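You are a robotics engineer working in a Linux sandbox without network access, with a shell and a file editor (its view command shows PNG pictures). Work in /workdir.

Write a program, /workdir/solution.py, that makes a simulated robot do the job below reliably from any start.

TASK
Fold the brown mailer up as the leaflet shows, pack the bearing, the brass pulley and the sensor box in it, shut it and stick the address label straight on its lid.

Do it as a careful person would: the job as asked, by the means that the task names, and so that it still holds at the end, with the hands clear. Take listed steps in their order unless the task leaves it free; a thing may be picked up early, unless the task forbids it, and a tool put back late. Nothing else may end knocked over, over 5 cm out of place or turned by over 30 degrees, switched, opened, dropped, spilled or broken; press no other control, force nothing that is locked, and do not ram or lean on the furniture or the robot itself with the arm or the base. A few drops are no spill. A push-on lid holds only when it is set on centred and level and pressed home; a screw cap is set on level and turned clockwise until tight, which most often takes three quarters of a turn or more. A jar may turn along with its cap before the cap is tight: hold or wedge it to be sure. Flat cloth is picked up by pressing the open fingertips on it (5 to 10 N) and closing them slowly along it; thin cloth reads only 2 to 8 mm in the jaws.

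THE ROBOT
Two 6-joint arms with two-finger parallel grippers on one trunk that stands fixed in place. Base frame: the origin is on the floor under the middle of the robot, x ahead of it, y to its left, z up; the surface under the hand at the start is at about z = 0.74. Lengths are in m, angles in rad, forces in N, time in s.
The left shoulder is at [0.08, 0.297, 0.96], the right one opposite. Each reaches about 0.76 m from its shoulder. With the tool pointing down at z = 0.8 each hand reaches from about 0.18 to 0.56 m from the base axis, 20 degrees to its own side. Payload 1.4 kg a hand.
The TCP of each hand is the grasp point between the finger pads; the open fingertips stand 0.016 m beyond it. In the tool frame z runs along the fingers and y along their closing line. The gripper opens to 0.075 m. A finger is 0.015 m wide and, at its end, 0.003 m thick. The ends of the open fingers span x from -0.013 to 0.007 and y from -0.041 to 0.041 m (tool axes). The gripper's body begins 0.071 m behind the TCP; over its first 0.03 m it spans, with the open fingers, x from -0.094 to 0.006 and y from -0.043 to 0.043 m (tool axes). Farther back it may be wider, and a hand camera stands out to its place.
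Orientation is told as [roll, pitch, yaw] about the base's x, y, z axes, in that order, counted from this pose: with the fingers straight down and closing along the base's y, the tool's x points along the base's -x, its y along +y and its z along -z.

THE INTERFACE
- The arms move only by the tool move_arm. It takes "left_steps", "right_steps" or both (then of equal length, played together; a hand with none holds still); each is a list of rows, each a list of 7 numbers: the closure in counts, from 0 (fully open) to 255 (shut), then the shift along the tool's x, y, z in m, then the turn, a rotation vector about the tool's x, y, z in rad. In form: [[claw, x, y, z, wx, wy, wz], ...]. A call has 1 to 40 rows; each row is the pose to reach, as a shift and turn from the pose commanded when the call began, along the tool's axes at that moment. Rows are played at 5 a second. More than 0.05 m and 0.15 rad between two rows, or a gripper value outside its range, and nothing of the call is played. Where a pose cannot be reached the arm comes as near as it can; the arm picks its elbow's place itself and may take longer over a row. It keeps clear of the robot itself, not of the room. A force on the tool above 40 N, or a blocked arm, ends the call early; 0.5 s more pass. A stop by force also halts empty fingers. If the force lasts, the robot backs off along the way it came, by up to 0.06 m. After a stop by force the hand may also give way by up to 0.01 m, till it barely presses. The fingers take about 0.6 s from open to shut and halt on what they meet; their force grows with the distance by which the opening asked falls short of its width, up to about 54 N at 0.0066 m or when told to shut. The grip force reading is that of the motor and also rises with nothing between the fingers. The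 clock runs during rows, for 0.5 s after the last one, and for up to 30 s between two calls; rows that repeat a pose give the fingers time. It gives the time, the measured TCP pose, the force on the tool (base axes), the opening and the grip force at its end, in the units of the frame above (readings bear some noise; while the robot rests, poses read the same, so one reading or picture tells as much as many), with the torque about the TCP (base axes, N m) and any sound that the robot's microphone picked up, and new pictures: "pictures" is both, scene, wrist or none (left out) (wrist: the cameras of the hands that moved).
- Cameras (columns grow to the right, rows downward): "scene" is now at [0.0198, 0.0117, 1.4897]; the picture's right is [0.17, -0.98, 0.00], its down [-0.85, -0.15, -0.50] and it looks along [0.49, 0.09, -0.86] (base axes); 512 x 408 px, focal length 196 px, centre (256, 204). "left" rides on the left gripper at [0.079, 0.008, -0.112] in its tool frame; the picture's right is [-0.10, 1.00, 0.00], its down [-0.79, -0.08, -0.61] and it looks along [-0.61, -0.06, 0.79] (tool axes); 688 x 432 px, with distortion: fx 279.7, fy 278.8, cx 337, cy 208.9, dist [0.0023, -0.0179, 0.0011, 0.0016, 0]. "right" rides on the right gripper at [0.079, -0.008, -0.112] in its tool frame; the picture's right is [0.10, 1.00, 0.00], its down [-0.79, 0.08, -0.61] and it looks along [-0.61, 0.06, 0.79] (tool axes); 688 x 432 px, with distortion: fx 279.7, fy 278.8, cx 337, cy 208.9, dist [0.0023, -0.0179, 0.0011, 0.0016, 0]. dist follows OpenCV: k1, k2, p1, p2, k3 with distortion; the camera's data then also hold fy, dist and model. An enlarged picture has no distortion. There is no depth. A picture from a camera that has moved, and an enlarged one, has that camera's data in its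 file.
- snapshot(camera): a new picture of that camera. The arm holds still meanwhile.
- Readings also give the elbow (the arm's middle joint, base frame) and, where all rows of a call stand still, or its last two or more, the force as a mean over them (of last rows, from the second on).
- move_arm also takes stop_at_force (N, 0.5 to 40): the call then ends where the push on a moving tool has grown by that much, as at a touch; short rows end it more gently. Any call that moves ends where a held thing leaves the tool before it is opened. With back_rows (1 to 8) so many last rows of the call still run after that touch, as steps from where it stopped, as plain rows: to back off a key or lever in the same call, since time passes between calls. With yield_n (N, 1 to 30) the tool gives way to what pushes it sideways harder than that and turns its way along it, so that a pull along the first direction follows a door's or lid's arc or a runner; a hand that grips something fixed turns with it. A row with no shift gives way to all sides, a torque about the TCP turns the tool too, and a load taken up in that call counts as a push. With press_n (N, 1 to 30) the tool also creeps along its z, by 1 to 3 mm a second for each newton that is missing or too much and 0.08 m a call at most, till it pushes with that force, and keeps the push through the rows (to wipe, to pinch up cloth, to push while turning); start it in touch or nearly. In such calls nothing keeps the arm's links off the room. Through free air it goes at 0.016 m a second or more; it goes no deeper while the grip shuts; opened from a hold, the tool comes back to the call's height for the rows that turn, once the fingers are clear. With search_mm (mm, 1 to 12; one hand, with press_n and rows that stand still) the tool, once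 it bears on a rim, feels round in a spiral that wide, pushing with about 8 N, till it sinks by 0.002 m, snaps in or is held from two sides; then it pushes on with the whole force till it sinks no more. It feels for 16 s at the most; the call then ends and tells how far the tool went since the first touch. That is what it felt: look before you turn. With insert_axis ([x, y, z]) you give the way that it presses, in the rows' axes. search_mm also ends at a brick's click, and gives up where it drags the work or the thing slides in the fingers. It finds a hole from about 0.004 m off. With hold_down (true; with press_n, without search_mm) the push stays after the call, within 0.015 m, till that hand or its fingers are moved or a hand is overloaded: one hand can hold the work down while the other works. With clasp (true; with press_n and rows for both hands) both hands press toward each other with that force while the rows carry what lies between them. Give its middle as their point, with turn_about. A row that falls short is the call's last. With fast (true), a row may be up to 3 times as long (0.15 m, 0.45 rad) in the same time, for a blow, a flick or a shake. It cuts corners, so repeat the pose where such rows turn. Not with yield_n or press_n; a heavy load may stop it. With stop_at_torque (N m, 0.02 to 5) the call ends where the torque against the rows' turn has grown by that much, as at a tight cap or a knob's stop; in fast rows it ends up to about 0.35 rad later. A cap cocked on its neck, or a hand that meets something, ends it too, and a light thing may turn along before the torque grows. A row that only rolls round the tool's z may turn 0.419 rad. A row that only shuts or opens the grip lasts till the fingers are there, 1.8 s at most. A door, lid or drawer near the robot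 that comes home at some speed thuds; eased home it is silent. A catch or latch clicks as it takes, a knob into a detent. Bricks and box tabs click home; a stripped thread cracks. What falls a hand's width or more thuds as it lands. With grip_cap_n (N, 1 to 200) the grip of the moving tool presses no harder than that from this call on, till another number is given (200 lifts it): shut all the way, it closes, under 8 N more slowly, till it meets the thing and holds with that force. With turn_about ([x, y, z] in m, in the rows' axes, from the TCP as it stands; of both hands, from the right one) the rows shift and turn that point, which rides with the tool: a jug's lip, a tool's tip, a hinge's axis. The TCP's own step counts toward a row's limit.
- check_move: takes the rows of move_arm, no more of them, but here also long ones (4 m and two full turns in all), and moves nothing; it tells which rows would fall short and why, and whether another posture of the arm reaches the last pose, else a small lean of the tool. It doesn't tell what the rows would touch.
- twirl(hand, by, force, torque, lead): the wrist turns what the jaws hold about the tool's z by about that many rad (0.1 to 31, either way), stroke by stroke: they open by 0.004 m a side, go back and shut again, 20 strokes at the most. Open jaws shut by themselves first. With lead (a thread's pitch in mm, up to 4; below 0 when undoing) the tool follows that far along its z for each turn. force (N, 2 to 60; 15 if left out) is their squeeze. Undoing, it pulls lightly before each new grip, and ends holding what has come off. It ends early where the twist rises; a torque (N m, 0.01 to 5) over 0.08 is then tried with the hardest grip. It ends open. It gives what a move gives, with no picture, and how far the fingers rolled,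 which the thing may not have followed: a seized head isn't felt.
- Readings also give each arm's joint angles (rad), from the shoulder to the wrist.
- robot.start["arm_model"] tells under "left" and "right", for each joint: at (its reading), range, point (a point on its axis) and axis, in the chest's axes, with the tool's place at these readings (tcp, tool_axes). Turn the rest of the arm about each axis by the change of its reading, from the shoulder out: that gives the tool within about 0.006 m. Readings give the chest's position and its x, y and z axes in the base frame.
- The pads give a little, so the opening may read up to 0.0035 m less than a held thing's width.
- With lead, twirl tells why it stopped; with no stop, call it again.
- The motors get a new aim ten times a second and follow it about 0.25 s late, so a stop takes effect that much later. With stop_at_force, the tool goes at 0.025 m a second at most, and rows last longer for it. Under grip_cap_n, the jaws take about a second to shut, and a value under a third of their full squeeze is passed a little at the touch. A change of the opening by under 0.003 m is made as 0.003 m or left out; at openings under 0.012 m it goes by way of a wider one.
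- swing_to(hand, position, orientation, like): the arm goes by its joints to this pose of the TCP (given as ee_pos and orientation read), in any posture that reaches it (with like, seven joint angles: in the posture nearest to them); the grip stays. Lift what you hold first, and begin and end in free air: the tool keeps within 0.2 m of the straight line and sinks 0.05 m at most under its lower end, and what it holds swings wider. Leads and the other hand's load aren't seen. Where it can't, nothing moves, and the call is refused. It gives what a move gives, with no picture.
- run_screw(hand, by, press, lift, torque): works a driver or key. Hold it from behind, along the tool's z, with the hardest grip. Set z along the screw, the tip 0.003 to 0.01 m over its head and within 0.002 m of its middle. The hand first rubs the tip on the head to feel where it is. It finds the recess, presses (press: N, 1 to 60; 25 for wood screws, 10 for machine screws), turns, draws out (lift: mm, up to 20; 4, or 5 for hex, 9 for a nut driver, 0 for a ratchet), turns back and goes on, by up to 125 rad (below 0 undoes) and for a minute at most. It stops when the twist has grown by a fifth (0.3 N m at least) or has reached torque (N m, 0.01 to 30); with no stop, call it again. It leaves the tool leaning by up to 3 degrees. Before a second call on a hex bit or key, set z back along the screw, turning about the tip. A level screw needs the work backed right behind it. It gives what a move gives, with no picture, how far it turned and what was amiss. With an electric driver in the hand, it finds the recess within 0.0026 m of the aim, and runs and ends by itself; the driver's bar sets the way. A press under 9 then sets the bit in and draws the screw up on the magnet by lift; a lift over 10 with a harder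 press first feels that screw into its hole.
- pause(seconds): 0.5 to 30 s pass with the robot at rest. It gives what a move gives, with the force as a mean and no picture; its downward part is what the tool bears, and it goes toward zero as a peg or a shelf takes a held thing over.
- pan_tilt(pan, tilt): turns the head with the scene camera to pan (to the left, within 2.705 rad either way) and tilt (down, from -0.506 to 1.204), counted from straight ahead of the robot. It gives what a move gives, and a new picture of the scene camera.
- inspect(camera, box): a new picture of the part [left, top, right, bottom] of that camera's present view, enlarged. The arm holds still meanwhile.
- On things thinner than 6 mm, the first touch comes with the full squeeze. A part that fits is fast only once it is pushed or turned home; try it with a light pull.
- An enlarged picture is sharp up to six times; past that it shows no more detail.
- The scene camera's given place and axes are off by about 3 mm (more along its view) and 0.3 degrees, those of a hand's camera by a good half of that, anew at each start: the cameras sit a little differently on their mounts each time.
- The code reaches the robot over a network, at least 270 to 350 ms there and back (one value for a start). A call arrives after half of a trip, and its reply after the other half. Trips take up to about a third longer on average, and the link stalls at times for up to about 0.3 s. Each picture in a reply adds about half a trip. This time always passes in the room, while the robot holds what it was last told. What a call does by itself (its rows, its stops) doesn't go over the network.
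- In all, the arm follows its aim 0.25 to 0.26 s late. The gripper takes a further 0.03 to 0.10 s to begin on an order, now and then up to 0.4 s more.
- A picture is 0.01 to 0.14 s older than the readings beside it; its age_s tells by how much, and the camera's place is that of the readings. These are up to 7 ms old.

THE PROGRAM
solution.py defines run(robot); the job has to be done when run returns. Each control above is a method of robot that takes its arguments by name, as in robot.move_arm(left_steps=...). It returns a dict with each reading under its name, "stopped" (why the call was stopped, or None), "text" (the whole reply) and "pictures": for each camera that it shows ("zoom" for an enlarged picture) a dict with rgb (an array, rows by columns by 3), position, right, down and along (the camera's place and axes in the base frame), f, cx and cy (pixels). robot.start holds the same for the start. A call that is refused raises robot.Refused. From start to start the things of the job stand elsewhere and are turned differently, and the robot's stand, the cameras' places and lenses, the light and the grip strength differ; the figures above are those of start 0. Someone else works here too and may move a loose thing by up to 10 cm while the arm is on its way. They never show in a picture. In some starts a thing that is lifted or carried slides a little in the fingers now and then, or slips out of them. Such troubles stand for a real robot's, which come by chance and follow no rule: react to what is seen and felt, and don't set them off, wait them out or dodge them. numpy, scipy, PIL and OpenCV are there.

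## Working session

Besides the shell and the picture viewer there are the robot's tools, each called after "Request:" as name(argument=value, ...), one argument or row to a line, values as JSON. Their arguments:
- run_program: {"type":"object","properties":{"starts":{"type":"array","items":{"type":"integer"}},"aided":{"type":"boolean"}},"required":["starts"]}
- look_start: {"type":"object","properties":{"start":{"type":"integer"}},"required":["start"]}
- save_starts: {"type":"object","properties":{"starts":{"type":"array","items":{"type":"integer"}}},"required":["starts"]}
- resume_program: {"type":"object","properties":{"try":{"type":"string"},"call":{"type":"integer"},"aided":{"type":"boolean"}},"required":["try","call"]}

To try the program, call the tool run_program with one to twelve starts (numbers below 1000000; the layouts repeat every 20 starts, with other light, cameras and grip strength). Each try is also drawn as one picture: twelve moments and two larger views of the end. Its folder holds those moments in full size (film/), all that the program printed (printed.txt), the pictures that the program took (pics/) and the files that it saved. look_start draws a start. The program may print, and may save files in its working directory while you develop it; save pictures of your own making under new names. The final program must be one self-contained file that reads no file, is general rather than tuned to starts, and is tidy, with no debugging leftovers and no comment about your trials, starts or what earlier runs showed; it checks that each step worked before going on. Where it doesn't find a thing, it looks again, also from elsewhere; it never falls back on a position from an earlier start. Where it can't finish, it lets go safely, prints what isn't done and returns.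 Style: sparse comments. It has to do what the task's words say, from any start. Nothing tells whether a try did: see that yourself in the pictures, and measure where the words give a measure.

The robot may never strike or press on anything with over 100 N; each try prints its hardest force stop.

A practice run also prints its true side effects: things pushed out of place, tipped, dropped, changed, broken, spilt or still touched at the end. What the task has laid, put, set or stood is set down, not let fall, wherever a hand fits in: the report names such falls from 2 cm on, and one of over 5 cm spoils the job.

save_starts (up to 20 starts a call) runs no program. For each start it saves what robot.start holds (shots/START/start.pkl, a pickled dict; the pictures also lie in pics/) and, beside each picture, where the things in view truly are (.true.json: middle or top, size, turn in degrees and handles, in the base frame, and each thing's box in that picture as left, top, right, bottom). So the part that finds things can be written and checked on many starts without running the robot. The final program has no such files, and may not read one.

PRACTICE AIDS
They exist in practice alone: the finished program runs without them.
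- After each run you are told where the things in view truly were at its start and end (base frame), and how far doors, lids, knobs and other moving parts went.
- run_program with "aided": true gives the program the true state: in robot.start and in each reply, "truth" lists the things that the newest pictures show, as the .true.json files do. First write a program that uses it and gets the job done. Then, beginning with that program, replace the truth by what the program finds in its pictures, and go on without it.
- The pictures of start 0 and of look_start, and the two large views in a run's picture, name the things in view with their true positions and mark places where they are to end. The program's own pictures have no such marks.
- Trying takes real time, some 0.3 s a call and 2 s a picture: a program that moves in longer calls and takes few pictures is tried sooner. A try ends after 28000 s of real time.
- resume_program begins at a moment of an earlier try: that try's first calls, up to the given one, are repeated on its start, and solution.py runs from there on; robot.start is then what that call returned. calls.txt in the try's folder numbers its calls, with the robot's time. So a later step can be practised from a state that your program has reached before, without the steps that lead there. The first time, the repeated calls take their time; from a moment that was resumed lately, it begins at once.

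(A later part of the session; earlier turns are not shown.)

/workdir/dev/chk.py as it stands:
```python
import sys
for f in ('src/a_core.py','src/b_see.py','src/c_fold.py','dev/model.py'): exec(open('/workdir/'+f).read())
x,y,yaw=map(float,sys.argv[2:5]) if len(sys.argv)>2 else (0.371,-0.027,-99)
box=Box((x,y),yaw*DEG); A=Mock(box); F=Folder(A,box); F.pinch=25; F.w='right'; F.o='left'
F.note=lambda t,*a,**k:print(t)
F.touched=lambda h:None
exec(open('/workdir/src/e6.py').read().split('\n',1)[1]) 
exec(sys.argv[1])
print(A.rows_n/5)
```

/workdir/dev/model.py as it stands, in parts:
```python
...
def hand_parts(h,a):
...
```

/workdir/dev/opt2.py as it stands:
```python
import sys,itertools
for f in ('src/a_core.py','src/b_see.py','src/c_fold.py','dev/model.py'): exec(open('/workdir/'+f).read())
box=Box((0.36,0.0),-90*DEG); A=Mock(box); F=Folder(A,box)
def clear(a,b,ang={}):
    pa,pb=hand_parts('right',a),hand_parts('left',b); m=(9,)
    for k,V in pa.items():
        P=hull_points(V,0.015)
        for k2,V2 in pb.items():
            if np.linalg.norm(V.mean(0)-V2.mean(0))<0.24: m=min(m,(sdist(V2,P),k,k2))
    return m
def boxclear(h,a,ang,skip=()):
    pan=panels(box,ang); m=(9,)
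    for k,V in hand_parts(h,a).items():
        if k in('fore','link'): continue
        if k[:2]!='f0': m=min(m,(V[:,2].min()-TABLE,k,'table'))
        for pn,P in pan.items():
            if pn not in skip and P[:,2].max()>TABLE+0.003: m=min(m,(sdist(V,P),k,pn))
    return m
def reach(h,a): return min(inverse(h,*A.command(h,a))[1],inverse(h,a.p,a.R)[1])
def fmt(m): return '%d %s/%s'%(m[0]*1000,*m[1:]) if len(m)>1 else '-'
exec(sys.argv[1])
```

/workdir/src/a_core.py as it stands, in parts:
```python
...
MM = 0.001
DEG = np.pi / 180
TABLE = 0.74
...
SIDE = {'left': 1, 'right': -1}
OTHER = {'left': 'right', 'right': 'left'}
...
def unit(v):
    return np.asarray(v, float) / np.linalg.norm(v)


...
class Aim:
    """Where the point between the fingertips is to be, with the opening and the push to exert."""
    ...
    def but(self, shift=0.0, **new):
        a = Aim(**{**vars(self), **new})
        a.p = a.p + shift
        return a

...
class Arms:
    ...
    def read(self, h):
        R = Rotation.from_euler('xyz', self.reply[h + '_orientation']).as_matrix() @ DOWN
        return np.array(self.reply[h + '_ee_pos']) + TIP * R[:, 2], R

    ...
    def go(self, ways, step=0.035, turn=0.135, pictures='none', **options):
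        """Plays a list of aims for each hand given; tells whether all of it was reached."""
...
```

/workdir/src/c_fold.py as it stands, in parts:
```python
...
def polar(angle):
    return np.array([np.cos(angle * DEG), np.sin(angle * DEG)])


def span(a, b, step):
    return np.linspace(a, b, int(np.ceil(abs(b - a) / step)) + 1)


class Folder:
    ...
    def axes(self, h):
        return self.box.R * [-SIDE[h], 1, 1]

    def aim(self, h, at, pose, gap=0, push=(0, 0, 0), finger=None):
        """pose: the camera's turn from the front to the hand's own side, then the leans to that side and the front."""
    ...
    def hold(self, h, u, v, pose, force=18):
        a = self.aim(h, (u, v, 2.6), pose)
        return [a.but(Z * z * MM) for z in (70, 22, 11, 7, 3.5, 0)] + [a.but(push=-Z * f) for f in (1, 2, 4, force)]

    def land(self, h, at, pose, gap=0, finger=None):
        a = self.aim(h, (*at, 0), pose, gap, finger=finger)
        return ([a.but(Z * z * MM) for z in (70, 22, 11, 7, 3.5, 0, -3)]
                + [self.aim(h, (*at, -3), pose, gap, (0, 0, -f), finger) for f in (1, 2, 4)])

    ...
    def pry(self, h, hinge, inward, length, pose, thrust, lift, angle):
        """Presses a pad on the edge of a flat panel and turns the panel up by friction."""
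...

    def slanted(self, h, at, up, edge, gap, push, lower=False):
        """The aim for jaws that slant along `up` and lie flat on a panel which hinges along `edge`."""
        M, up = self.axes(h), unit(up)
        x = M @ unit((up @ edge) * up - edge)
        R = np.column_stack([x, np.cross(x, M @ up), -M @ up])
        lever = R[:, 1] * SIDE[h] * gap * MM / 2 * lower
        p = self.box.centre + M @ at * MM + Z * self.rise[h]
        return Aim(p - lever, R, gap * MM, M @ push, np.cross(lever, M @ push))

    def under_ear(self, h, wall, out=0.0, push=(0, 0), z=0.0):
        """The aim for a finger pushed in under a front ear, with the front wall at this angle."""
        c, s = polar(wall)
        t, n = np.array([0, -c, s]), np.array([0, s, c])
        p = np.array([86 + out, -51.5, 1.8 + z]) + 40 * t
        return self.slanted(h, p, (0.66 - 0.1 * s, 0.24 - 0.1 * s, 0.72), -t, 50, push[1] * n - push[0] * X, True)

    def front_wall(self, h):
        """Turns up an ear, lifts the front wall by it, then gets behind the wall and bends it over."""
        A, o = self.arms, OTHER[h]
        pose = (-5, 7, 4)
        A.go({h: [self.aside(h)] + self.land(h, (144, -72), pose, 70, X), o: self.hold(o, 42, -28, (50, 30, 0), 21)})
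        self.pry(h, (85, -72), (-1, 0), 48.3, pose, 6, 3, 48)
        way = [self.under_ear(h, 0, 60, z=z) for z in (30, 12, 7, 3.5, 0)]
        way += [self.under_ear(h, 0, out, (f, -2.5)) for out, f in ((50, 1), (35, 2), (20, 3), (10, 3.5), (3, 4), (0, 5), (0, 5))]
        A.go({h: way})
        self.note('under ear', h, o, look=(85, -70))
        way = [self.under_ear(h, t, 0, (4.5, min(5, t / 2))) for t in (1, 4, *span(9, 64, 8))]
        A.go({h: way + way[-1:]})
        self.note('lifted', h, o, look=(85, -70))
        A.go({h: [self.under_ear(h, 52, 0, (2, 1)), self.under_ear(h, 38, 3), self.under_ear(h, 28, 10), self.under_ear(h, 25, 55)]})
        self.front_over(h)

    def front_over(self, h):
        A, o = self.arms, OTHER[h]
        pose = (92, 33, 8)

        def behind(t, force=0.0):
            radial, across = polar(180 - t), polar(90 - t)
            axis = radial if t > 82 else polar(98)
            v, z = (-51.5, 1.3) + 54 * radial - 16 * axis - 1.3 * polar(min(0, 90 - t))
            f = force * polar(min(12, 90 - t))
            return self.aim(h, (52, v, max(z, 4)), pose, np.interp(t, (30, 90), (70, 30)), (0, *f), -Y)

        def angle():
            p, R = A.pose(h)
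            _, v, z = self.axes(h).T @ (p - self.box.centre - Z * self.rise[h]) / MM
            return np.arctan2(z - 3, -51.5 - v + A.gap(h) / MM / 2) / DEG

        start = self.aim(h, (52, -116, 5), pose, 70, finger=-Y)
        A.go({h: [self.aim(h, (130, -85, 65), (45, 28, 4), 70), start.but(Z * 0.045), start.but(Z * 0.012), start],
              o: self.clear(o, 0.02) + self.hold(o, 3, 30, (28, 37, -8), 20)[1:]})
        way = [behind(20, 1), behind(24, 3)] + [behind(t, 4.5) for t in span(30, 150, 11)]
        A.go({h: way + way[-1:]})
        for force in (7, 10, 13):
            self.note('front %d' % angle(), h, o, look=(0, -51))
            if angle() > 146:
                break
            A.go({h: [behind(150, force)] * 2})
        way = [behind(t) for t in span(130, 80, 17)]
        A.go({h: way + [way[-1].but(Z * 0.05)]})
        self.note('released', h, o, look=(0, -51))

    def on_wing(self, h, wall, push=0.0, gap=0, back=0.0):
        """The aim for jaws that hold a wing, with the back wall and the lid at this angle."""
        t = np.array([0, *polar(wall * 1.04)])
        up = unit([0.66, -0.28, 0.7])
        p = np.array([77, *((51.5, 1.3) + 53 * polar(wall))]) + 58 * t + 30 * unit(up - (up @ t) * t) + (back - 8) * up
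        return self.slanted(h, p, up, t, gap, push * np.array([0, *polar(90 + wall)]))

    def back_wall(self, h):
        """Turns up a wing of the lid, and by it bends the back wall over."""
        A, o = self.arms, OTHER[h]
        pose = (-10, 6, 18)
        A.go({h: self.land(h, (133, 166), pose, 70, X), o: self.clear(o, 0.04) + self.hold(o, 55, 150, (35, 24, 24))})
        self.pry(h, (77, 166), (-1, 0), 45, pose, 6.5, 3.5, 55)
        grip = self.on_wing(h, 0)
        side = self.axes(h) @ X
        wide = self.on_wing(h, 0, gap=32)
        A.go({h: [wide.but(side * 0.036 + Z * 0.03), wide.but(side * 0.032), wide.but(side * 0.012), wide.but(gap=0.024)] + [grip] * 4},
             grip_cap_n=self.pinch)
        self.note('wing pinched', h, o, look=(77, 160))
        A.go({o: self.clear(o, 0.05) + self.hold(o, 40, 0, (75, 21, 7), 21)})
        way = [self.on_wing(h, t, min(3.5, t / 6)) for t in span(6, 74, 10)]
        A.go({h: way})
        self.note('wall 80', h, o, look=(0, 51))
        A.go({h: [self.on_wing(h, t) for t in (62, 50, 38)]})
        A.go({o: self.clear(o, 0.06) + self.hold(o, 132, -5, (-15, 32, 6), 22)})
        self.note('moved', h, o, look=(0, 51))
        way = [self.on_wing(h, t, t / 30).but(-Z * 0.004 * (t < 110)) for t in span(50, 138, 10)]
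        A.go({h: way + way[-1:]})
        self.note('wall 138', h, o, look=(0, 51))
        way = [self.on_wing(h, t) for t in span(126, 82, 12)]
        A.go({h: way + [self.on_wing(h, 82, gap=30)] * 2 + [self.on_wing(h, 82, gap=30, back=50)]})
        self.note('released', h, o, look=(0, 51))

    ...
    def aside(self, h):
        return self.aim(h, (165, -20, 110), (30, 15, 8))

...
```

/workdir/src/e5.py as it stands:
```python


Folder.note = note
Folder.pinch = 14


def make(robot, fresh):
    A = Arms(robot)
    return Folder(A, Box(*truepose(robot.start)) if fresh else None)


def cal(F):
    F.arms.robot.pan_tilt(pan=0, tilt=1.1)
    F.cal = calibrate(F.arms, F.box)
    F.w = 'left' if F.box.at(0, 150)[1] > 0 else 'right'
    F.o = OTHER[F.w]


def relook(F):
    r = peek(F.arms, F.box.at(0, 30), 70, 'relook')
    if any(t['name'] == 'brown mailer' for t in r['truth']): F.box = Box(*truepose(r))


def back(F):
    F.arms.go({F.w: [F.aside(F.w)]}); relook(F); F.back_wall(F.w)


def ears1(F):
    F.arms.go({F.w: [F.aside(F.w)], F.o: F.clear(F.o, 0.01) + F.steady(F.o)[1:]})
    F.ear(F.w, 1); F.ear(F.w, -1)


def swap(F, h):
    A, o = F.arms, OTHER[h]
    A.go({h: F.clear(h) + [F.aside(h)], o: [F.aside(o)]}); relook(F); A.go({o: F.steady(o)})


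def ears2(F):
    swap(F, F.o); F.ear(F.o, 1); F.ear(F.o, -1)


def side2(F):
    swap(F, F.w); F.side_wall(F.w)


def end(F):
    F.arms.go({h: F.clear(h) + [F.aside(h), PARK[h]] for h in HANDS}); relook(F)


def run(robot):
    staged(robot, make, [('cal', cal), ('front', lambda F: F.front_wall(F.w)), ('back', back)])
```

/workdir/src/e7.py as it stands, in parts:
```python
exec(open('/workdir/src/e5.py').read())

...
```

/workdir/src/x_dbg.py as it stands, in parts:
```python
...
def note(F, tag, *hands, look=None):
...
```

```bash
cd /workdir && ./lg 037 && ./wz 037 s 4 0.7
```

```text
## 037_start1
resumed cal mismatch 0.0004 10.5 10.5
 6 [20] edge: r [ 92 -67 14] err [-7 3 2] gap 70 l [ 46 -28 4] err [ 4 0 -2] gap 0
 7 [22] pried: r [ 77 -67 43] err [-6 2 2] gap 70 l [ 46 -28 4] err [ 4 0 -2] gap 0
 rfe=48 | [0.371, -0.027, 0.741] yaw -99.0 tilt 0
 11 [29] under ear: r [ 67 -87 17] err [ 0 4 -2] gap 50 l [ 46 -28 4] err [ 4 0 -2] gap 0
 rfe=48 | [0.371, -0.027, 0.741] yaw -99.0 tilt 0
 13 [33] lifted: r [ 74 -49 39] err [ 3 2 -8] gap 50 l [ 47 -27 4] err [ 5 1 -2] gap 0
 rfe=52 fw=42 low=1.3 lbe=1.0 | [0.375, -0.025, 0.742] yaw -97.0 tilt 1
 17 [45] front 121: r [ 55 -25 22] err [ 3 -20 -5] gap 31 l [ 5 29 3] err [ 2 -1 -2] gap 0
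 rfe=27 fw=87 low=1.0 lbe=1.0 | [0.376, -0.025, 0.741] yaw -97.0 tilt 0
 19 [47] front 127: r [ 57 -24 19] err [ 5 -20 -8] gap 31 l [ 5 29 3] err [ 2 -1 -2] gap 0
 rfe=27 fw=87 low=1.0 lbe=1.0 | [0.376, -0.025, 0.741] yaw -97.0 tilt 0
 21 [49] front 136: r [ 60 -24 15] err [ 8 -19 -12] gap 31 l [ 5 29 3] err [ 2 -1 -2] gap 0
 rfe=27 fw=87 low=1.0 lbe=1.0 | [0.376, -0.025, 0.741] yaw -97.0 tilt 0
 24 [53] released: r [ 53 -43 93] err [ 0 -1 -2] gap 36 l [ 4 30 3] err [ 1 0 -2] gap 0
 rfe=27 fw=49 low=1.0 lbe=1.0 | [0.376, -0.025, 0.741] yaw -97.0 tilt 0
== after front call 26 real 154
 relook fw=49 low=1.0 lbe=1.0 rfe=27 | [0.376, -0.025, 0.741] yaw -97.0 tilt 0
 30 [68] edge: r [ 88 169 9] err [ 1 -2 0] gap 70 l [ 56 144 3] err [ 1 -6 -3] gap 0
 31 [70] pried: r [ 71 168 39] err [ 3 -3 -1] gap 70 l [ 56 144 3] err [ 1 -6 -3] gap 0
 llw=0.8 rlw=53 lbe=1.0 low=0.9 | [0.376, -0.026, 0.742] yaw -96.0 tilt 0
 34 [78] wing pinched: r [ 97 165 11] err [ 5 0 -2] gap 3 l [ 56 144 3] err [ 1 -6 -3] gap 0
 rlw=47 llw=0.8 lbe=1.0 low=0.9 | [0.376, -0.026, 0.742] yaw -96.0 tilt 0
 37 [88] wall 80: r [101 69 105] err [5 4 2] gap 3 l [44 -5 2] err [ 4 -5 -3] gap 0
 rlw=35 low=0.8 bw=72 fw=49 lbe=1.0 lid=4.4 llw=0.8 | [0.377, -0.025, 0.741] yaw -96.0 tilt 0
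 40 [98] moved: r [ 95 126 79] err [3 0 1] gap 3 l [135 -7 1] err [ 3 -2 -4] gap 0
 lwt=1.1 rlw=46 low=0.4 lbe=0.9 lid=3.5 bw=37 | [0.378, -0.021, 0.742] yaw -97.0 tilt 1
 42 [104] wall 138: r [ 94 -22 79] err [-4 1 5] gap 3 l [134 -7 1] err [ 2 -2 -3] gap 0
 lwt=1.2 rlw=-28 lbe=-3.5 llw=0.8 rfe=27 rbe=-3.3 | [0.375, -0.021, 0.742] yaw -99.0 tilt 0
 44 [109] released: r [130 41 138] err [-2 3 0] gap 30 l [134 -7 1] err [ 2 -2 -3] gap 0
 lwt=1.2 rlw=3.3 lbe=-1.0 rbe=-1.1 llw=0.7 | [0.375, -0.021, 0.742] yaw -99.0 tilt 0
== after back call 46 real 321
```

```bash
cd /workdir && ./wz 037 s 3 1.0 1:7
```

```text
(no output)
```

View /tmp/m.png

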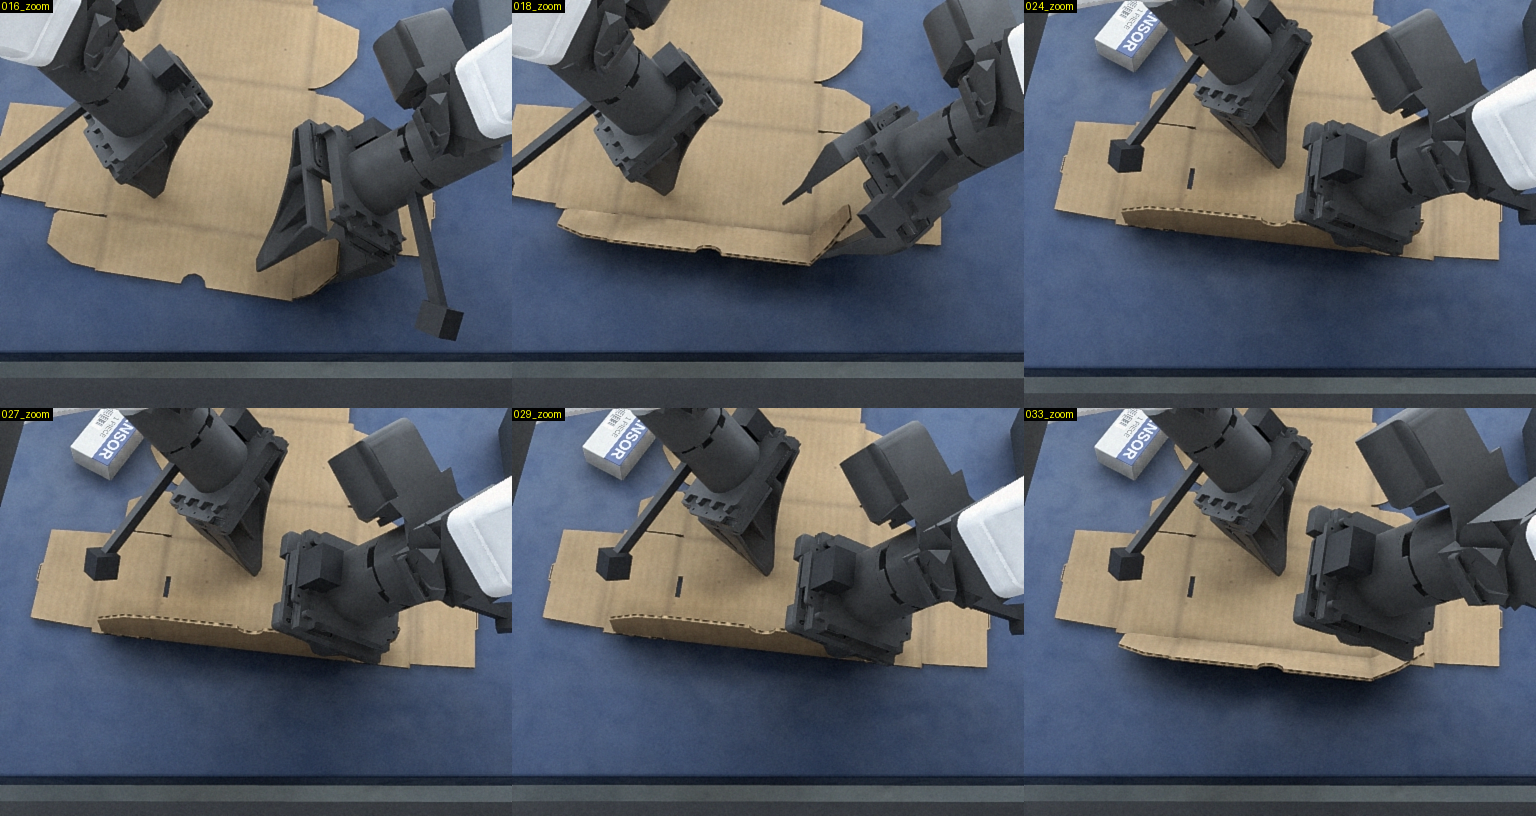

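```bash
cd /workdir && python3 - <<'E'
s=open('src/c_fold.py').read()
s=s.replace("(4.5, min(5, t / 2))) for t in (1, 4, *span(9, 64, 8))]","(5.5, min(4.5, t / 2))) for t in (1, 4, *span(9, 50, 8))]")
s=s.replace("[self.under_ear(h, 52, 0, (2, 1)), self.under_ear(h, 38, 3), self.under_ear(h, 28, 10), self.under_ear(h, 25, 55)]})\n        self.front_over(h)","[self.under_ear(h, 38, 0, (2, 1)), self.under_ear(h, 24, 10), self.under_ear(h, 20, 55)]})")
s=s.replace("54 * radial - 16 * axis","54 * radial - 12 * axis").replace("force * polar(min(12, 90 - t))","force * polar(min(12, 106 - t))")
s=s.replace("way = [behind(20, 1), behind(24, 3)] + [behind(t, 4.5) for t in span(30, 150, 11)]","way = [behind(15, 1), behind(20, 3)] + [behind(t, np.interp(t, (45, 90), (4.5, 6.5))) for t in span(26, 150, 10)]")
s=s.replace("for force in (7, 10, 13):","for force in (9, 12, 15):").replace("start = self.aim(h, (52, -116, 5)","start = self.aim(h, (52, -116, 4)")
open('src/c_fold.py','w').write(s)
s=open('src/e5.py').read()
s=s.replace("('front', lambda F: F.front_wall(F.w)), ('back', back)","('lift', lambda F: F.front_wall(F.w)), ('front', lambda F: (relook(F), F.front_over(F.w)))")
open('src/e5.py','w').write(s)
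E
./mk e5
```

```text
smoke ok: == after front call 30 real 4
```

Request:
resume_program(
  try="022_start1",
  call=4,
  aided=true,
)

```text
start 1: the program ran to its end; ended at 58 s after 20 calls; force stops 1, the hardest at 40 N; side effects: none; picture: runs/038_start1/film.png
truly, at the start (base frame, m): brown mailer middle [0.371, -0.027, 0.741], turned -99.0 degrees; bearing middle [0.399, 0.262, 0.749], turned -117.0 degrees; brown mailer inside top [0.375, -0.028, 0.743], turned -99.0 degrees; brass pulley middle [0.486, 0.278, 0.753], turned -111.0 degrees; sensor box middle [0.547, 0.114, 0.753], turned 149.0 degrees; address label middle [0.46, -0.329, 0.815], turned -91.0 degrees; brown mailer right front ear middle [0.278, -0.121, 0.741], turned to -0.0 degrees (shut 90.0, open 0.0); brown mailer right outer wall middle [0.353, -0.141, 0.741], turned to -0.0 degrees (shut 90.0, open 0.0); brown mailer right wall top middle [0.348, -0.17, 0.741], turned to -0.0 degrees (shut 90.0, open 0.0); brown mailer front wall middle [0.294, -0.015, 0.741], turned to 0.0 degrees (shut 90.0, open 0.0); brown mailer right inner wall middle [0.343, -0.199, 0.741], turned to -0.0 degrees (shut 90.0, open 0.0); brown mailer right back ear middle [0.43, -0.145, 0.741], turned to 0.0 degrees (shut 90.0, open 0.0); brown mailer left front ear middle [0.313, 0.091, 0.741], turned to -0.0 degrees (shut 90.0, open 0.0); brown mailer back wall middle [0.448, -0.04, 0.741], turned to -0.0 degrees (shut 90.0, open 0.0); brown mailer left inner wall middle [0.399, 0.144, 0.741], turned to -0.0 degrees (shut 90.0, open 0.0); brown mailer left wall top middle [0.394, 0.116, 0.741], turned to -0.0 degrees (shut 90.0, open 0.0)
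truly, at the end (base frame, m): brown mailer middle [0.369, -0.022, 0.742], turned -105.0 degrees; brown mailer inside top [0.372, -0.023, 0.743], turned -105.0 degrees; brass pulley middle [0.486, 0.278, 0.753], turned -111.0 degrees; sensor box middle [0.547, 0.114, 0.753], turned 149.0 degrees; address label middle [0.46, -0.329, 0.815], turned -91.0 degrees; label feeder middle [0.504, -0.33, 0.777], turned -91.0 degrees; brown mailer right inner wall middle [0.325, -0.19, 0.742], turned to 0.0 degrees (shut 90.0, open 0.0)
truly, parts that move: brown mailer right front ear turns from 90 (shut) to 0 (open) degrees: -0 at the start, -0 to 52.5 on the way, 37.8 at the end; brown mailer right outer wall turns from 90 (shut) to 0 (open) degrees: -0 at the start, -0 to 0.1 on the way, 0.1 at the end; brown mailer right wall top turns from 90 (shut) to 0 (open) degrees: -0 at the start, -0 to -0 on the way, 0 at the end; brown mailer front wall turns from 90 (shut) to 0 (open) degrees: 0 at the start, 0 to 1.1 on the way, 0.2 at the end; brown mailer right inner wall turns from 90 (shut) to 0 (open) degrees: -0 at the start, -0 to -0 on the way, 0 at the end; brown mailer right back ear turns from 90 (shut) to 0 (open) degrees: 0 at the start, 0 to 0 on the way, 0 at the end; brown mailer left front ear turns from 90 (shut) to 0 (open) degrees: -0 at the start, -0 to 0.5 on the way, 0.5 at the end; brown mailer back wall turns from 90 (shut) to 0 (open) degrees: -0 at the start, -0 to -0 on the way, 0 at the end
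```

```bash
cd /workdir && ./lg 038 && ./wz 038 s 4 0.7
```

```text
## 038_start1
resumed cal mismatch 0.0004 10.5 10.5
 6 [20] edge: r [ 92 -67 14] err [-7 2 2] gap 70 l [ 45 -29 4] err [ 3 -1 -2] gap 0
 7 [22] pried: r [ 78 -67 42] err [-4 2 1] gap 70 l [ 45 -29 4] err [ 3 -1 -2] gap 0
 rfe=46 | [0.371, -0.027, 0.741] yaw -99.0 tilt 0
!! stopped in row 13 (right hand): the force on the tool passed its limit at 40 N (the readings are from after the stop); the commanded pose is now the measured one []
 11 [28] under ear: r [119 -89 16] err [0 0 0] gap 50 l [ 40 -26 7] err [0 0 0] gap 0
 rfe=21 | [0.371, -0.028, 0.741] yaw -99.0 tilt 0
 13 [32] lifted: r [ 43 -38 68] err [-26 26 24] gap 50 l [ 44 -26 6] err [ 5 0 -1] gap 0
 fw=1.1 low=0.4 lfe=0.5 rfe=52 lbe=0.8 | [0.369, -0.021, 0.742] yaw -105.0 tilt 0
== after lift call 15 real 81
 relook rfe=38 low=0.4 lfe=0.5 lbe=0.8 | [0.369, -0.022, 0.741] yaw -105.0 tilt 0
 18 [44] front 156: r [61 22 29] err [ 9 22 -1] gap 30 l [10 28 3] err [ 7 -2 -2] gap 0
 rfe=38 low=0.4 lbe=0.8 | [0.369, -0.022, 0.741] yaw -105.0 tilt 0
 20 [47] released: r [ 54 -45 96] err [ 2 -2 -2] gap 36 l [10 28 3] err [ 7 -2 -2] gap 0
 rfe=38 low=0.4 lbe=0.8 | [0.369, -0.022, 0.741] yaw -105.0 tilt 0
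== after front call 22 real 118
```

```bash
cd /workdir && python3 - <<'E'
s=open('src/c_fold.py').read()
s=s.replace("""for z in (30, 12, 7, 3.5, 0)]
        way += [self.under_ear(h, 0, out, (f, -2.5)) for out, f in ((50, 1), (35, 2), (20, 3), (10, 3.5), (3, 4), (0, 5), (0, 5))]""",
"""for z in (30, 12, 7, 4, 4)]
        way += [self.under_ear(h, 0, out, (f, 0), 3.5) for out, f in ((48, 0), (36, 0.5), (25, 1), (15, 1.5), (8, 2), (4, 3), (2, 4), (2, 5))]""")
s=s.replace("way = [self.under_ear(h, t, 0, (5.5, min(4.5, t / 2))) for t in (1, 4, *span(9, 50, 8))]","way = [self.under_ear(h, t, 0, (5.5, min(4.5, t / 3))) for t in (5, 9, *span(14, 50, 8))]")
open('src/c_fold.py','w').write(s)
E
./mk e5
```

```text
smoke ok: == after front call 30 real 4
```

Request:
resume_program(
  try="022_start1",
  call=4,
  aided=true,
)

```text
start 1: the program ran to its end; ended at 59 s after 20 calls; force stops 0; side effects: none; picture: runs/039_start1/film.png
truly, at the start (base frame, m): brown mailer middle [0.371, -0.027, 0.741], turned -99.0 degrees; bearing middle [0.399, 0.262, 0.749], turned -117.0 degrees; brown mailer inside top [0.375, -0.028, 0.743], turned -99.0 degrees; brass pulley middle [0.486, 0.278, 0.753], turned -111.0 degrees; sensor box middle [0.547, 0.114, 0.753], turned 149.0 degrees; address label middle [0.46, -0.329, 0.815], turned -91.0 degrees; brown mailer right front ear middle [0.278, -0.121, 0.741], turned to -0.0 degrees (shut 90.0, open 0.0); brown mailer right outer wall middle [0.353, -0.141, 0.741], turned to -0.0 degrees (shut 90.0, open 0.0); brown mailer right wall top middle [0.348, -0.17, 0.741], turned to -0.0 degrees (shut 90.0, open 0.0); brown mailer front wall middle [0.294, -0.015, 0.741], turned to 0.0 degrees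 (shut 90.0, open 0.0); brown mailer right inner wall middle [0.343, -0.199, 0.741], turned to -0.0 degrees (shut 90.0, open 0.0); brown mailer right back ear middle [0.43, -0.145, 0.741], turned to 0.0 degrees (shut 90.0, open 0.0); brown mailer left front ear middle [0.313, 0.091, 0.741], turned to -0.0 degrees (shut 90.0, open 0.0); brown mailer back wall middle [0.448, -0.04, 0.741], turned to -0.0 degrees (shut 90.0, open 0.0); brown mailer left inner wall middle [0.399, 0.144, 0.741], turned to -0.0 degrees (shut 90.0, open 0.0); brown mailer left wall top middle [0.394, 0.116, 0.741], turned to -0.0 degrees (shut 90.0, open 0.0)
truly, at the end (base frame, m): brown mailer middle [0.371, -0.027, 0.742], turned -99.0 degrees; brown mailer inside top [0.375, -0.028, 0.743], turned -99.0 degrees; brass pulley middle [0.486, 0.278, 0.753], turned -111.0 degrees; sensor box middle [0.547, 0.114, 0.753], turned 149.0 degrees; address label middle [0.46, -0.329, 0.815], turned -91.0 degrees; label feeder middle [0.504, -0.33, 0.777], turned -91.0 degrees; brown mailer right inner wall middle [0.343, -0.199, 0.742], turned to -0.0 degrees (shut 90.0, open 0.0)
truly, parts that move: brown mailer right front ear turns from 90 (shut) to 0 (open) degrees: -0 at the start, -0 to 59.4 on the way, 39.4 at the end; brown mailer right outer wall turns from 90 (shut) to 0 (open) degrees: -0 at the start, -0 to -0 on the way, 0 at the end; brown mailer right wall top turns from 90 (shut) to 0 (open) degrees: -0 at the start, -0 to -0 on the way, -0 at the end; brown mailer front wall turns from 90 (shut) to 0 (open) degrees: 0 at the start, 0 to 1.4 on the way, 0.3 at the end; brown mailer right inner wall turns from 90 (shut) to 0 (open) degrees: -0 at the start, -0 to -0 on the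 way, -0 at the end; brown mailer right back ear turns from 90 (shut) to 0 (open) degrees: 0 at the start, 0 to 0 on the way, 0 at the end; brown mailer left front ear turns from 90 (shut) to 0 (open) degrees: -0 at the start, -0 to -0 on the way, 0 at the end; brown mailer back wall turns from 90 (shut) to 0 (open) degrees: -0 at the start, -0 to -0 on the way, 0 at the end
```

```bash
cd /workdir && ./lg 039 && ./wz 039 s 4 0.7
```

```text
## 039_start1
resumed cal mismatch 0.0004 10.5 10.5
 6 [20] edge: r [ 92 -66 14] err [-7 3 2] gap 70 l [ 45 -28 4] err [ 3 0 -2] gap 0
 7 [22] pried: r [ 78 -66 43] err [-5 3 2] gap 70 l [ 45 -28 4] err [ 3 0 -2] gap 0
 rfe=47 | [0.371, -0.027, 0.741] yaw -99.0 tilt 0
 11 [29] under ear: r [ 70 -91 23] err [1 0 1] gap 50 l [ 45 -28 4] err [ 3 0 -2] gap 0
 rfe=54 | [0.371, -0.027, 0.741] yaw -99.0 tilt 0
 13 [32] lifted: r [ 43 -37 68] err [-25 27 24] gap 50 l [ 45 -28 4] err [ 3 0 -2] gap 0
 fw=1.4 rfe=59 | [0.371, -0.027, 0.741] yaw -99.0 tilt 0
== after lift call 15 real 74
 relook rfe=39 fw=0.3 | [0.371, -0.027, 0.741] yaw -99.0 tilt 0
 18 [46] front 155: r [58 24 32] err [ 6 25 2] gap 30 l [ 5 28 3] err [ 2 -2 -2] gap 0
 rfe=39 fw=0.3 | [0.371, -0.027, 0.741] yaw -99.0 tilt 0
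 20 [48] released: r [ 54 -44 97] err [ 2 -2 -2] gap 36 l [ 5 28 3] err [ 2 -2 -2] gap 0
 rfe=39 fw=0.3 | [0.371, -0.027, 0.741] yaw -99.0 tilt 0
== after front call 22 real 106
```

```bash
cd /workdir && python3 - <<'E'
s=open('src/c_fold.py').read()
a=s.index("    def slanted(self"); b=s.index("    def front_over(self")
s=s[:a]+'''    def slanted(self, h, at, up, edge, push=(0, 0, 0)):
        """The aim for shut jaws that slant along `up` and lie flat on a panel which hinges along `edge`."""
        M, up = self.axes(h), unit(up)
        x = M @ unit((up @ edge) * up - edge)
        R = np.column_stack([x, np.cross(x, M @ up), -M @ up])
        return Aim(self.box.centre + M @ at * MM + Z * self.rise[h], R, 0, M @ push)

    def pinch(self, h, grip, wide, force):
        """Comes from the side to a panel that has been turned up a little, and shuts the jaws on it."""
        side, over = self.axes(h) @ X, grip.R[:, 1] * SIDE[h]
        way = [grip.but(side * u * MM + Z * z * MM - over * 0.008, gap=wide * MM + 0.016)
               for u, z in ((36, 30), (36, 8), (34, 0), (22, 0), (10, 0))]
        self.arms.go({h: way + [grip.but(gap=wide * MM)] + [grip] * 5}, grip_cap_n=force)

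    def on_ear(self, h, wall, push=0.0):
        """The aim for jaws that hold a front ear, with the front wall at this angle."""
        c, s = polar(wall)
        t, n = np.array([0, -c, s]), np.array([0, s, c])
        w = 0.53 * X + 0.85 * n
        return self.slanted(h, (85, -51.5, 1.3) + 30 * t + 20 * w, w - 0.14 * t, -t, push * n)

    def front_wall(self, h):
        """Turns up an ear and lifts the front wall by it."""
        A, o = self.arms, OTHER[h]
        pose = (-5, 7, 4)
        A.go({h: [self.aside(h)] + self.land(h, (144, -72), pose, 70, X), o: self.hold(o, 42, -28, (50, 30, 0), 21)})
        self.pry(h, (85, -72), (-1, 0), 48.3, pose, 6, 3, 48)
        self.pinch(h, self.on_ear(h, 0), 30, 30)
        self.note('ear pinched', h, o, look=(85, -70))
        way = [self.on_ear(h, t, min(2.5, t / 5)) for t in span(6, 44, 8)]
        A.go({h: way + way[-1:]})
        self.note('lifted', h, o, look=(85, -70))
        free = self.on_ear(h, 20).but(gap=0.03)
        A.go({h: [self.on_ear(h, 32), self.on_ear(h, 20), free, free, free.but(-free.R[:, 2] * 0.04)]}, grip_cap_n=200)

'''+s[b:]
s=s.replace("def on_wing(self, h, wall, push=0.0, gap=0, back=0.0):","def on_wing(self, h, wall, push=0.0):")
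s=s.replace("+ (back - 8) * up\n        return self.slanted(h, p, up, t, gap, push","- 8 * up\n        return self.slanted(h, p, up, t, push")
a=s.index("        grip = self.on_wing(h, 0)"); b=s.index("        self.note('wing pinched'")
s=s[:a]+"        self.pinch(h, self.on_wing(h, 0), 28, 14)\n"+s[b:]
s=s.replace("""        A.go({h: way + [self.on_wing(h, 82, gap=30)] * 2 + [self.on_wing(h, 82, gap=30, back=50)]})""",
"""        free = way[-1].but(gap=0.03)
        A.go({h: way + [free, free, free.but(-free.R[:, 2] * 0.05)]}, grip_cap_n=200)""")
s=s.replace("[self.aim(h, (130, -85, 65), (45, 28, 4), 70), start.but(Z * 0.045)","[self.aim(h, (110, -85, 80), (45, 28, 4), 70), start.but(Z * 0.055)")
open('src/c_fold.py','w').write(s)
E
sed -i '/Folder.pinch = 14/d' src/e5.py; sed -i 's/ F.pinch=25;//' dev/chk.py
python3 dev/opt2.py '
for h in HANDS:
    a=F.on_ear(h,0); print(h, np.round(F.axes(h).T@(a.R[:,1]*SIDE[h]),2))
'
python3 dev/chk.py '
A.go({h:[F.aside(h)] for h in HANDS})
F.front_wall("right")
' 0.371 -0.027 -99; ./mk e5
```

```text
left [ 0.85 -0.   -0.53]
right [ 0.85 -0.   -0.53]
  12 rows: l reach 15  | r reach 15 
  17 rows: hands 39 body/f2+1@12 | r x 178 
  15 rows: hands 30 body/f2+1@4 | r x 178 
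edge
   6 rows: hands 29 body/f2+1@5 | r x 180 
pried
   3 rows: hands 31 body/f2+1@0
  14 rows: hands 64 body/f3+1@0 | r x 181 
ear pinched
   8 rows: hands 88 body/body@7 | r reach 28  | r x 196  | r z -15 body
lifted
   8 rows: hands 89 f1-1/body@2 | r reach 44  | r z -7 body
23.8
smoke ok: == after front call 30 real 3
```

```bash
cd /workdir && python3 dev/opt2.py '
F.box=box=Box((0.41,0.0),-90*DEG)
def behind(t,u,pose,gap):
    radial = polar(180 - t); axis = radial if t > 82 else polar(98)
    v, z = (-51.5, 1.3) + 54 * radial - 12 * axis - 1.3 * polar(min(0, 90 - t))
    return F.aim("right", (u, v, max(z, 4)), pose, gap, (0,0,0), -Y)
W=[(u,(y,o,f)) for u in (52,) for y in (75,92) for o in (28,38) for f in (10,22)]
H=[(u,v,(y,o,f)) for u in (8,) for v in (15,28) for y in (-10,20,50,80) for o in (30,40) for f in (0,12,24)]
Hs=[]
for hu,hv,hp in H:
    b=F.aim("left",(hu,hv,2.6),hp,0,(0,0,-20)); r=reach("left",b)
    c=min(boxclear("left",b,dict(front=t,back=74)) for t in (20,60,90,120,150))
    if r>0.35 and c[0]>0.008: Hs.append((b,hv,hp,round(r,2),fmt(c)))
res=[]
for u,p in W:
    aims=[behind(t,u,p,g) for t,g in ((25,70),(100,30),(150,30))]
    P=np.vstack([np.vstack(list(hand_parts("right",a).values())) for a in aims]); x=P[P[:,2]<0.87][:,0].min()
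    print(p,"%.2f x %.3f"%(min(reach("right",a) for a in aims),x), [fmt(boxclear("right",a,dict(front=t,rfe=20,back=74),("front","rfe"))) for a,t in zip(aims,(25,100,150))])
    for b,*d in Hs:
        m=min(clear(a,b) for a in aims[1:])
        res.append((m[0],p,*d,fmt(m)))
for r in sorted(res,reverse=True)[:16]: print(r[1:])
'
```

```text
(75, 28, 10) 0.82 x 0.272 ['34 f1+1/table', '54 f3-1/lid', '29 body/lid']
(75, 28, 22) 0.65 x 0.260 ['33 f1+1/table', '61 f0-1/back', '35 f0-1/back']
(75, 38, 10) 0.72 x 0.273 ['30 f1-1/table', '57 body/lid', '31 body/lid']
(75, 38, 22) 0.56 x 0.262 ['31 f1+1/table', '61 f1+1/table', '35 f0-1/back']
(92, 28, 10) 0.80 x 0.267 ['34 f1+1/table', '56 f3-1/rbe', '32 f0-1/back']
(92, 28, 22) 0.64 x 0.250 ['32 f1+1/table', '53 f0-1/rbe', '31 f0-1/back']
(92, 38, 10) 0.70 x 0.267 ['31 f1+1/table', '53 f3-1/rbe', '29 f3-1/rbe']
(92, 38, 22) 0.54 x 0.251 ['30 f1+1/table', '52 f0-1/back', '30 f0-1/back']
((75, 38, 22), 28, (80, 30, 12), np.float64(1.15), '11 f1-1/front', '2 f1-1/f2-1')
((92, 38, 10), 28, (80, 30, 12), np.float64(1.15), '11 f1-1/front', '-1 f2-1/body')
((75, 38, 10), 28, (80, 30, 12), np.float64(1.15), '11 f1-1/front', '-2 f2+1/body')
((92, 38, 22), 28, (80, 30, 12), np.float64(1.15), '11 f1-1/front', '-2 f2-1/body')
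((75, 28, 22), 28, (80, 30, 12), np.float64(1.15), '11 f1-1/front', '-6 f2-1/body')
((92, 28, 10), 28, (80, 30, 12), np.float64(1.15), '11 f1-1/front', '-8 f2-1/body')
((92, 28, 22), 28, (80, 30, 12), np.float64(1.15), '11 f1-1/front', '-9 f1-1/body')
((75, 28, 10), 28, (80, 30, 12), np.float64(1.15), '11 f1-1/front', '-9 f2+1/body')
```

```bash
cd /workdir && python3 - <<'E'
s=open('src/c_fold.py').read()
s=s.replace("side, over = self.axes(h)","side, under = self.axes(h)").replace("- over * 0.008","- under * 0.008")
s=s.replace("""        w = 0.53 * X + 0.85 * n
        return self.slanted(h, (85, -51.5, 1.3) + 30 * t + 20 * w, w - 0.14 * t, -t, push * n)""",
"""        up = unit([0.64 - 0.12 * s, 0.2, 0.75])
        w = unit(up - (up @ t) * t)
        return self.slanted(h, (85, -51.5, 1.3) + 36 * t + 17 * w, up, -t, push * (n - 0.5 * X))""")
s=s.replace("self.pinch(h, self.on_ear(h, 0), 30, 30)","self.pinch(h, self.on_ear(h, 0), 24, 9)")
s=s.replace("way = [self.on_ear(h, t, min(2.5, t / 5)) for t in span(6, 44, 8)]","way = [self.on_ear(h, t, min(4, t / 3)) for t in span(6, 48, 7)]")
s=s.replace("free = self.on_ear(h, 20).but(gap=0.03)","free = self.on_ear(h, 20).but(gap=0.024)").replace("[self.on_ear(h, 32), self.on_ear(h, 20), free","[self.on_ear(h, 34, 1), self.on_ear(h, 20), free")
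open('src/c_fold.py','w').write(s)
E
python3 dev/chk.py '
A.go({h:[F.aside(h)] for h in HANDS})
F.front_wall("right")
' 0.371 -0.027 -99; ./mk e5
```

```text
  12 rows: l reach 15  | r reach 15 
  17 rows: hands 39 body/f2+1@12 | r x 178 
  15 rows: hands 30 body/f2+1@4 | r x 178 
edge
   6 rows: hands 29 body/f2+1@5 | r x 180 
pried
   3 rows: hands 31 body/f2+1@0
  15 rows: hands 64 body/f3+1@0 | r x 178 
ear pinched
   8 rows: hands 91 f1-1/body@0 | r x 185 
lifted
   7 rows: hands 95 f1-1/body@4
23.8
smoke ok: == after front call 30 real 3
```

Request:
resume_program(
  try="022_start1",
  call=4,
  aided=true,
)

```text
start 1: the program ran to its end; ended at 62 s after 22 calls; force stops 1, the hardest at 40 N; side effects: none; picture: runs/040_start1/film.png
truly, at the start (base frame, m): brown mailer middle [0.371, -0.027, 0.741], turned -99.0 degrees; bearing middle [0.399, 0.262, 0.749], turned -117.0 degrees; brown mailer inside top [0.375, -0.028, 0.743], turned -99.0 degrees; brass pulley middle [0.486, 0.278, 0.753], turned -111.0 degrees; sensor box middle [0.547, 0.114, 0.753], turned 149.0 degrees; address label middle [0.46, -0.329, 0.815], turned -91.0 degrees; brown mailer right front ear middle [0.278, -0.121, 0.741], turned to -0.0 degrees (shut 90.0, open 0.0); brown mailer right outer wall middle [0.353, -0.141, 0.741], turned to -0.0 degrees (shut 90.0, open 0.0); brown mailer right wall top middle [0.348, -0.17, 0.741], turned to -0.0 degrees (shut 90.0, open 0.0); brown mailer front wall middle [0.294, -0.015, 0.741], turned to 0.0 degrees (shut 90.0, open 0.0); brown mailer right inner wall middle [0.343, -0.199, 0.741], turned to -0.0 degrees (shut 90.0, open 0.0); brown mailer right back ear middle [0.43, -0.145, 0.741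], turned to 0.0 degrees (shut 90.0, open 0.0); brown mailer left front ear middle [0.313, 0.091, 0.741], turned to -0.0 degrees (shut 90.0, open 0.0); brown mailer back wall middle [0.448, -0.04, 0.741], turned to -0.0 degrees (shut 90.0, open 0.0); brown mailer left inner wall middle [0.399, 0.144, 0.741], turned to -0.0 degrees (shut 90.0, open 0.0); brown mailer left wall top middle [0.394, 0.116, 0.741], turned to -0.0 degrees (shut 90.0, open 0.0)
truly, at the end (base frame, m): brown mailer middle [0.374, -0.029, 0.741], turned -98.0 degrees; brown mailer inside top [0.378, -0.03, 0.743], turned -98.0 degrees; brass pulley middle [0.486, 0.278, 0.753], turned -111.0 degrees; sensor box middle [0.547, 0.114, 0.753], turned 149.0 degrees; address label middle [0.46, -0.329, 0.815], turned -91.0 degrees; label feeder middle [0.504, -0.33, 0.777], turned -91.0 degrees; brown mailer right inner wall middle [0.349, -0.201, 0.742], turned to -0.0 degrees (shut 90.0, open 0.0)
truly, parts that move: brown mailer right front ear turns from 90 (shut) to 0 (open) degrees: -0 at the start, -0 to 51.6 on the way, 27 at the end; brown mailer right outer wall turns from 90 (shut) to 0 (open) degrees: -0 at the start, -0 to 0.5 on the way, 0.4 at the end; brown mailer right wall top turns from 90 (shut) to 0 (open) degrees: -0 at the start, -0 to -0 on the way, -0 at the end; brown mailer front wall turns from 90 (shut) to 0 (open) degrees: 0 at the start, 0 to 28.2 on the way, 11.5 at the end; brown mailer right inner wall turns from 90 (shut) to 0 (open) degrees: -0 at the start, -0 to -0 on the way, -0 at the end; brown mailer right back ear turns from 90 (shut) to 0 (open) degrees: 0 at the start, 0 to 0.4 on the way, 0.4 at the end; brown mailer left front ear turns from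 90 (shut) to 0 (open) degrees: -0 at the start, -0 to -0 on the way, 0 at the end; brown mailer back wall turns from 90 (shut) to 0 (open) degrees: -0 at the start, -0 to 0.3 on the way, 0.1 at the end
```

```bash
cd /workdir && ./lg 040 && ./wz 040 s 4 0.7
```

```text
## 040_start1
resumed cal mismatch 0.0004 10.5 10.5
 6 [20] edge: r [ 92 -66 13] err [-6 3 1] gap 70 l [ 46 -29 3] err [ 4 -1 -2] gap 0
 7 [22] pried: r [ 78 -67 43] err [-5 2 2] gap 70 l [ 46 -29 3] err [ 4 -1 -3] gap 0
 rfe=47 | [0.371, -0.027, 0.741] yaw -99.0 tilt 0
 11 [31] ear pinched: r [ 98 -88 14] err [ 2 -1 0] gap 3 l [ 46 -29 3] err [ 4 -1 -2] gap 0
 rfe=50 fw=0.3 | [0.371, -0.027, 0.741] yaw -99.0 tilt 0
 13 [34] lifted: r [ 98 -73 33] err [ 2 -7 -4] gap 6 l [ 46 -30 4] err [ 4 -2 -2] gap 0
 rfe=52 low=0.7 fw=28 lbe=0.5 | [0.369, -0.027, 0.742] yaw -100.0 tilt 0
== after lift call 15 real 85
 relook rfe=27 low=0.7 fw=12 lbe=0.5 | [0.368, -0.027, 0.741] yaw -101.0 tilt 0
!! stopped in row 7 (left hand): the force on the tool passed its limit at 40 N (the readings are from after the stop); the commanded pose is now the measured one []
 18 [46] front 34: r [ 56 -69 31] err [0 0 0] gap 48 l [-1 25 10] err [0 0 0] gap 0
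 rfe=27 fw=12 row=0.4 low=0.4 lbe=0.5 rbe=0.4 | [0.374, -0.029, 0.741] yaw -98.0 tilt 0
 20 [48] front 155: r [61 39 37] err [ 8 40 8] gap 30 l [ 2 27 8] err [ 3 2 -2] gap 0
 row=0.4 rbe=0.4 fw=12 rfe=27 low=0.4 lbe=0.5 | [0.374, -0.029, 0.741] yaw -98.0 tilt 0
 22 [51] released: r [ 53 -38 101] err [1 4 2] gap 37 l [ 2 27 8] err [ 3 2 -2] gap 0
 fw=12 rfe=27 low=0.4 lbe=0.5 row=0.4 rbe=0.4 | [0.374, -0.029, 0.741] yaw -98.0 tilt 0
== after front call 24 real 120
```

```bash
cd /workdir && cat > /tmp/s.py <<'E'
def on_ear(F,h,phi,alpha,gamma,flip=1,r=18,tt=33):
    M=F.axes(h)
    t=np.array([0,-np.cos(phi*DEG),np.sin(phi*DEG)]); n=np.array([0,np.sin(phi*DEG),np.cos(phi*DEG)])
    w=np.cos(alpha*DEG)*X+np.sin(alpha*DEG)*n
    up=np.cos(gamma*DEG)*w+np.sin(gamma*DEG)*t
    x=-flip*(np.cos(gamma*DEG)*t-np.sin(gamma*DEG)*w)
    p=np.array([85,-51.5,1.3])+tt*t+r*w
    R=np.column_stack([M@x,np.cross(M@x,M@up),-M@up])
    return Aim(F.box.centre+M@p*MM,R,0.003)
def feas(phi,flip=1,als=range(-30,81,10),gs=range(-30,71,10),m=0.12):
    res=[]
    for al in als:
        for g in gs:
            a=on_ear(F,"right",phi,al,g,flip); r=reach("right",a)
            if r<m: continue
            P=hand_parts("right",a); z=min(V[:,2].min() for k,V in P.items() if k[:2]!="f0")-TABLE
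            allp=np.vstack(list(P.values())); x=allp[allp[:,2]<0.87][:,0].min()
            if z>0.008 and x>0.19: res.append((al,g,r))
    return " ".join("%d:[%d..%d]%.2f"%(al,min(g for a,g,r in res if a==al),max(g for a,g,r in res if a==al),max(r for a,g,r in res if a==al)) for al in sorted({a for a,g,r in res}))
E
python3 dev/opt2.py '
exec(open("/tmp/s.py").read())
for x0,y0,yaw in itertools.product((0.37,0.41,0.45),(0.0,0.08,0.16),(-90,-105,-120,-135)):
  F.box=box=Box((x0,y0),yaw*DEG); s=feas(0,1,range(30,91,15))
  if s: print(x0,y0,yaw,s)
'
```

```text
0.37 0.0 -120 90:[-30..-30]0.19
0.37 0.0 -135 90:[-30..-30]0.57
0.37 0.08 -120 90:[-30..-30]0.35
0.37 0.08 -135 90:[-30..-30]0.72
0.37 0.16 -105 90:[-20..-20]0.21
0.37 0.16 -120 90:[-30..-30]0.47
0.37 0.16 -135 90:[-30..-30]0.53
0.41 0.0 -120 60:[-20..-20]0.15 75:[-20..-10]0.30 90:[-20..0]0.42
0.41 0.0 -135 75:[-30..-20]0.58 90:[-30..0]0.73
0.41 0.08 -105 60:[0..0]0.15 75:[0..0]0.17 90:[0..0]0.20
0.41 0.08 -120 45:[-30..-30]0.22 60:[-30..-20]0.34 75:[-30..-10]0.44 90:[-30..0]0.52
0.41 0.08 -135 75:[-30..-20]0.71 90:[-30..0]0.71
0.41 0.16 -105 30:[-10..-10]0.25 45:[-10..-10]0.19 60:[-10..0]0.27 75:[-10..0]0.27 90:[-20..0]0.29
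0.41 0.16 -120 45:[-30..-30]0.39 60:[-30..-20]0.47 75:[-30..-10]0.54 90:[-30..0]0.35
0.41 0.16 -135 75:[-30..-20]0.80 90:[-30..-10]0.34
0.45 0.0 -105 90:[30..30]0.18
0.45 0.0 -120 45:[-10..-10]0.19 60:[-10..0]0.30 75:[-10..20]0.49 90:[-20..30]0.57
0.45 0.0 -135 45:[-30..-20]0.41 60:[-30..0]0.67 75:[-30..20]0.84 90:[-30..30]0.73
0.45 0.08 -105 45:[10..10]0.17 60:[10..10]0.15 75:[10..20]0.23 90:[10..30]0.30
0.45 0.08 -120 45:[-30..-10]0.36 60:[-30..10]0.52 75:[-30..20]0.59 90:[-30..30]0.66
0.45 0.08 -135 45:[-30..-20]0.62 60:[-30..0]0.77 75:[-30..20]0.84 90:[-30..30]0.58
0.45 0.16 -105 30:[-10..-10]0.18 45:[0..10]0.28 60:[0..10]0.26 75:[0..20]0.32 90:[-10..30]0.38
0.45 0.16 -120 45:[-30..-10]0.47 60:[-30..10]0.60 75:[-30..20]0.64 90:[-20..20]0.19
0.45 0.16 -135 45:[-30..-20]0.70 60:[-30..0]0.84 75:[-30..10]0.68 90:[-30..-30]0.14
```

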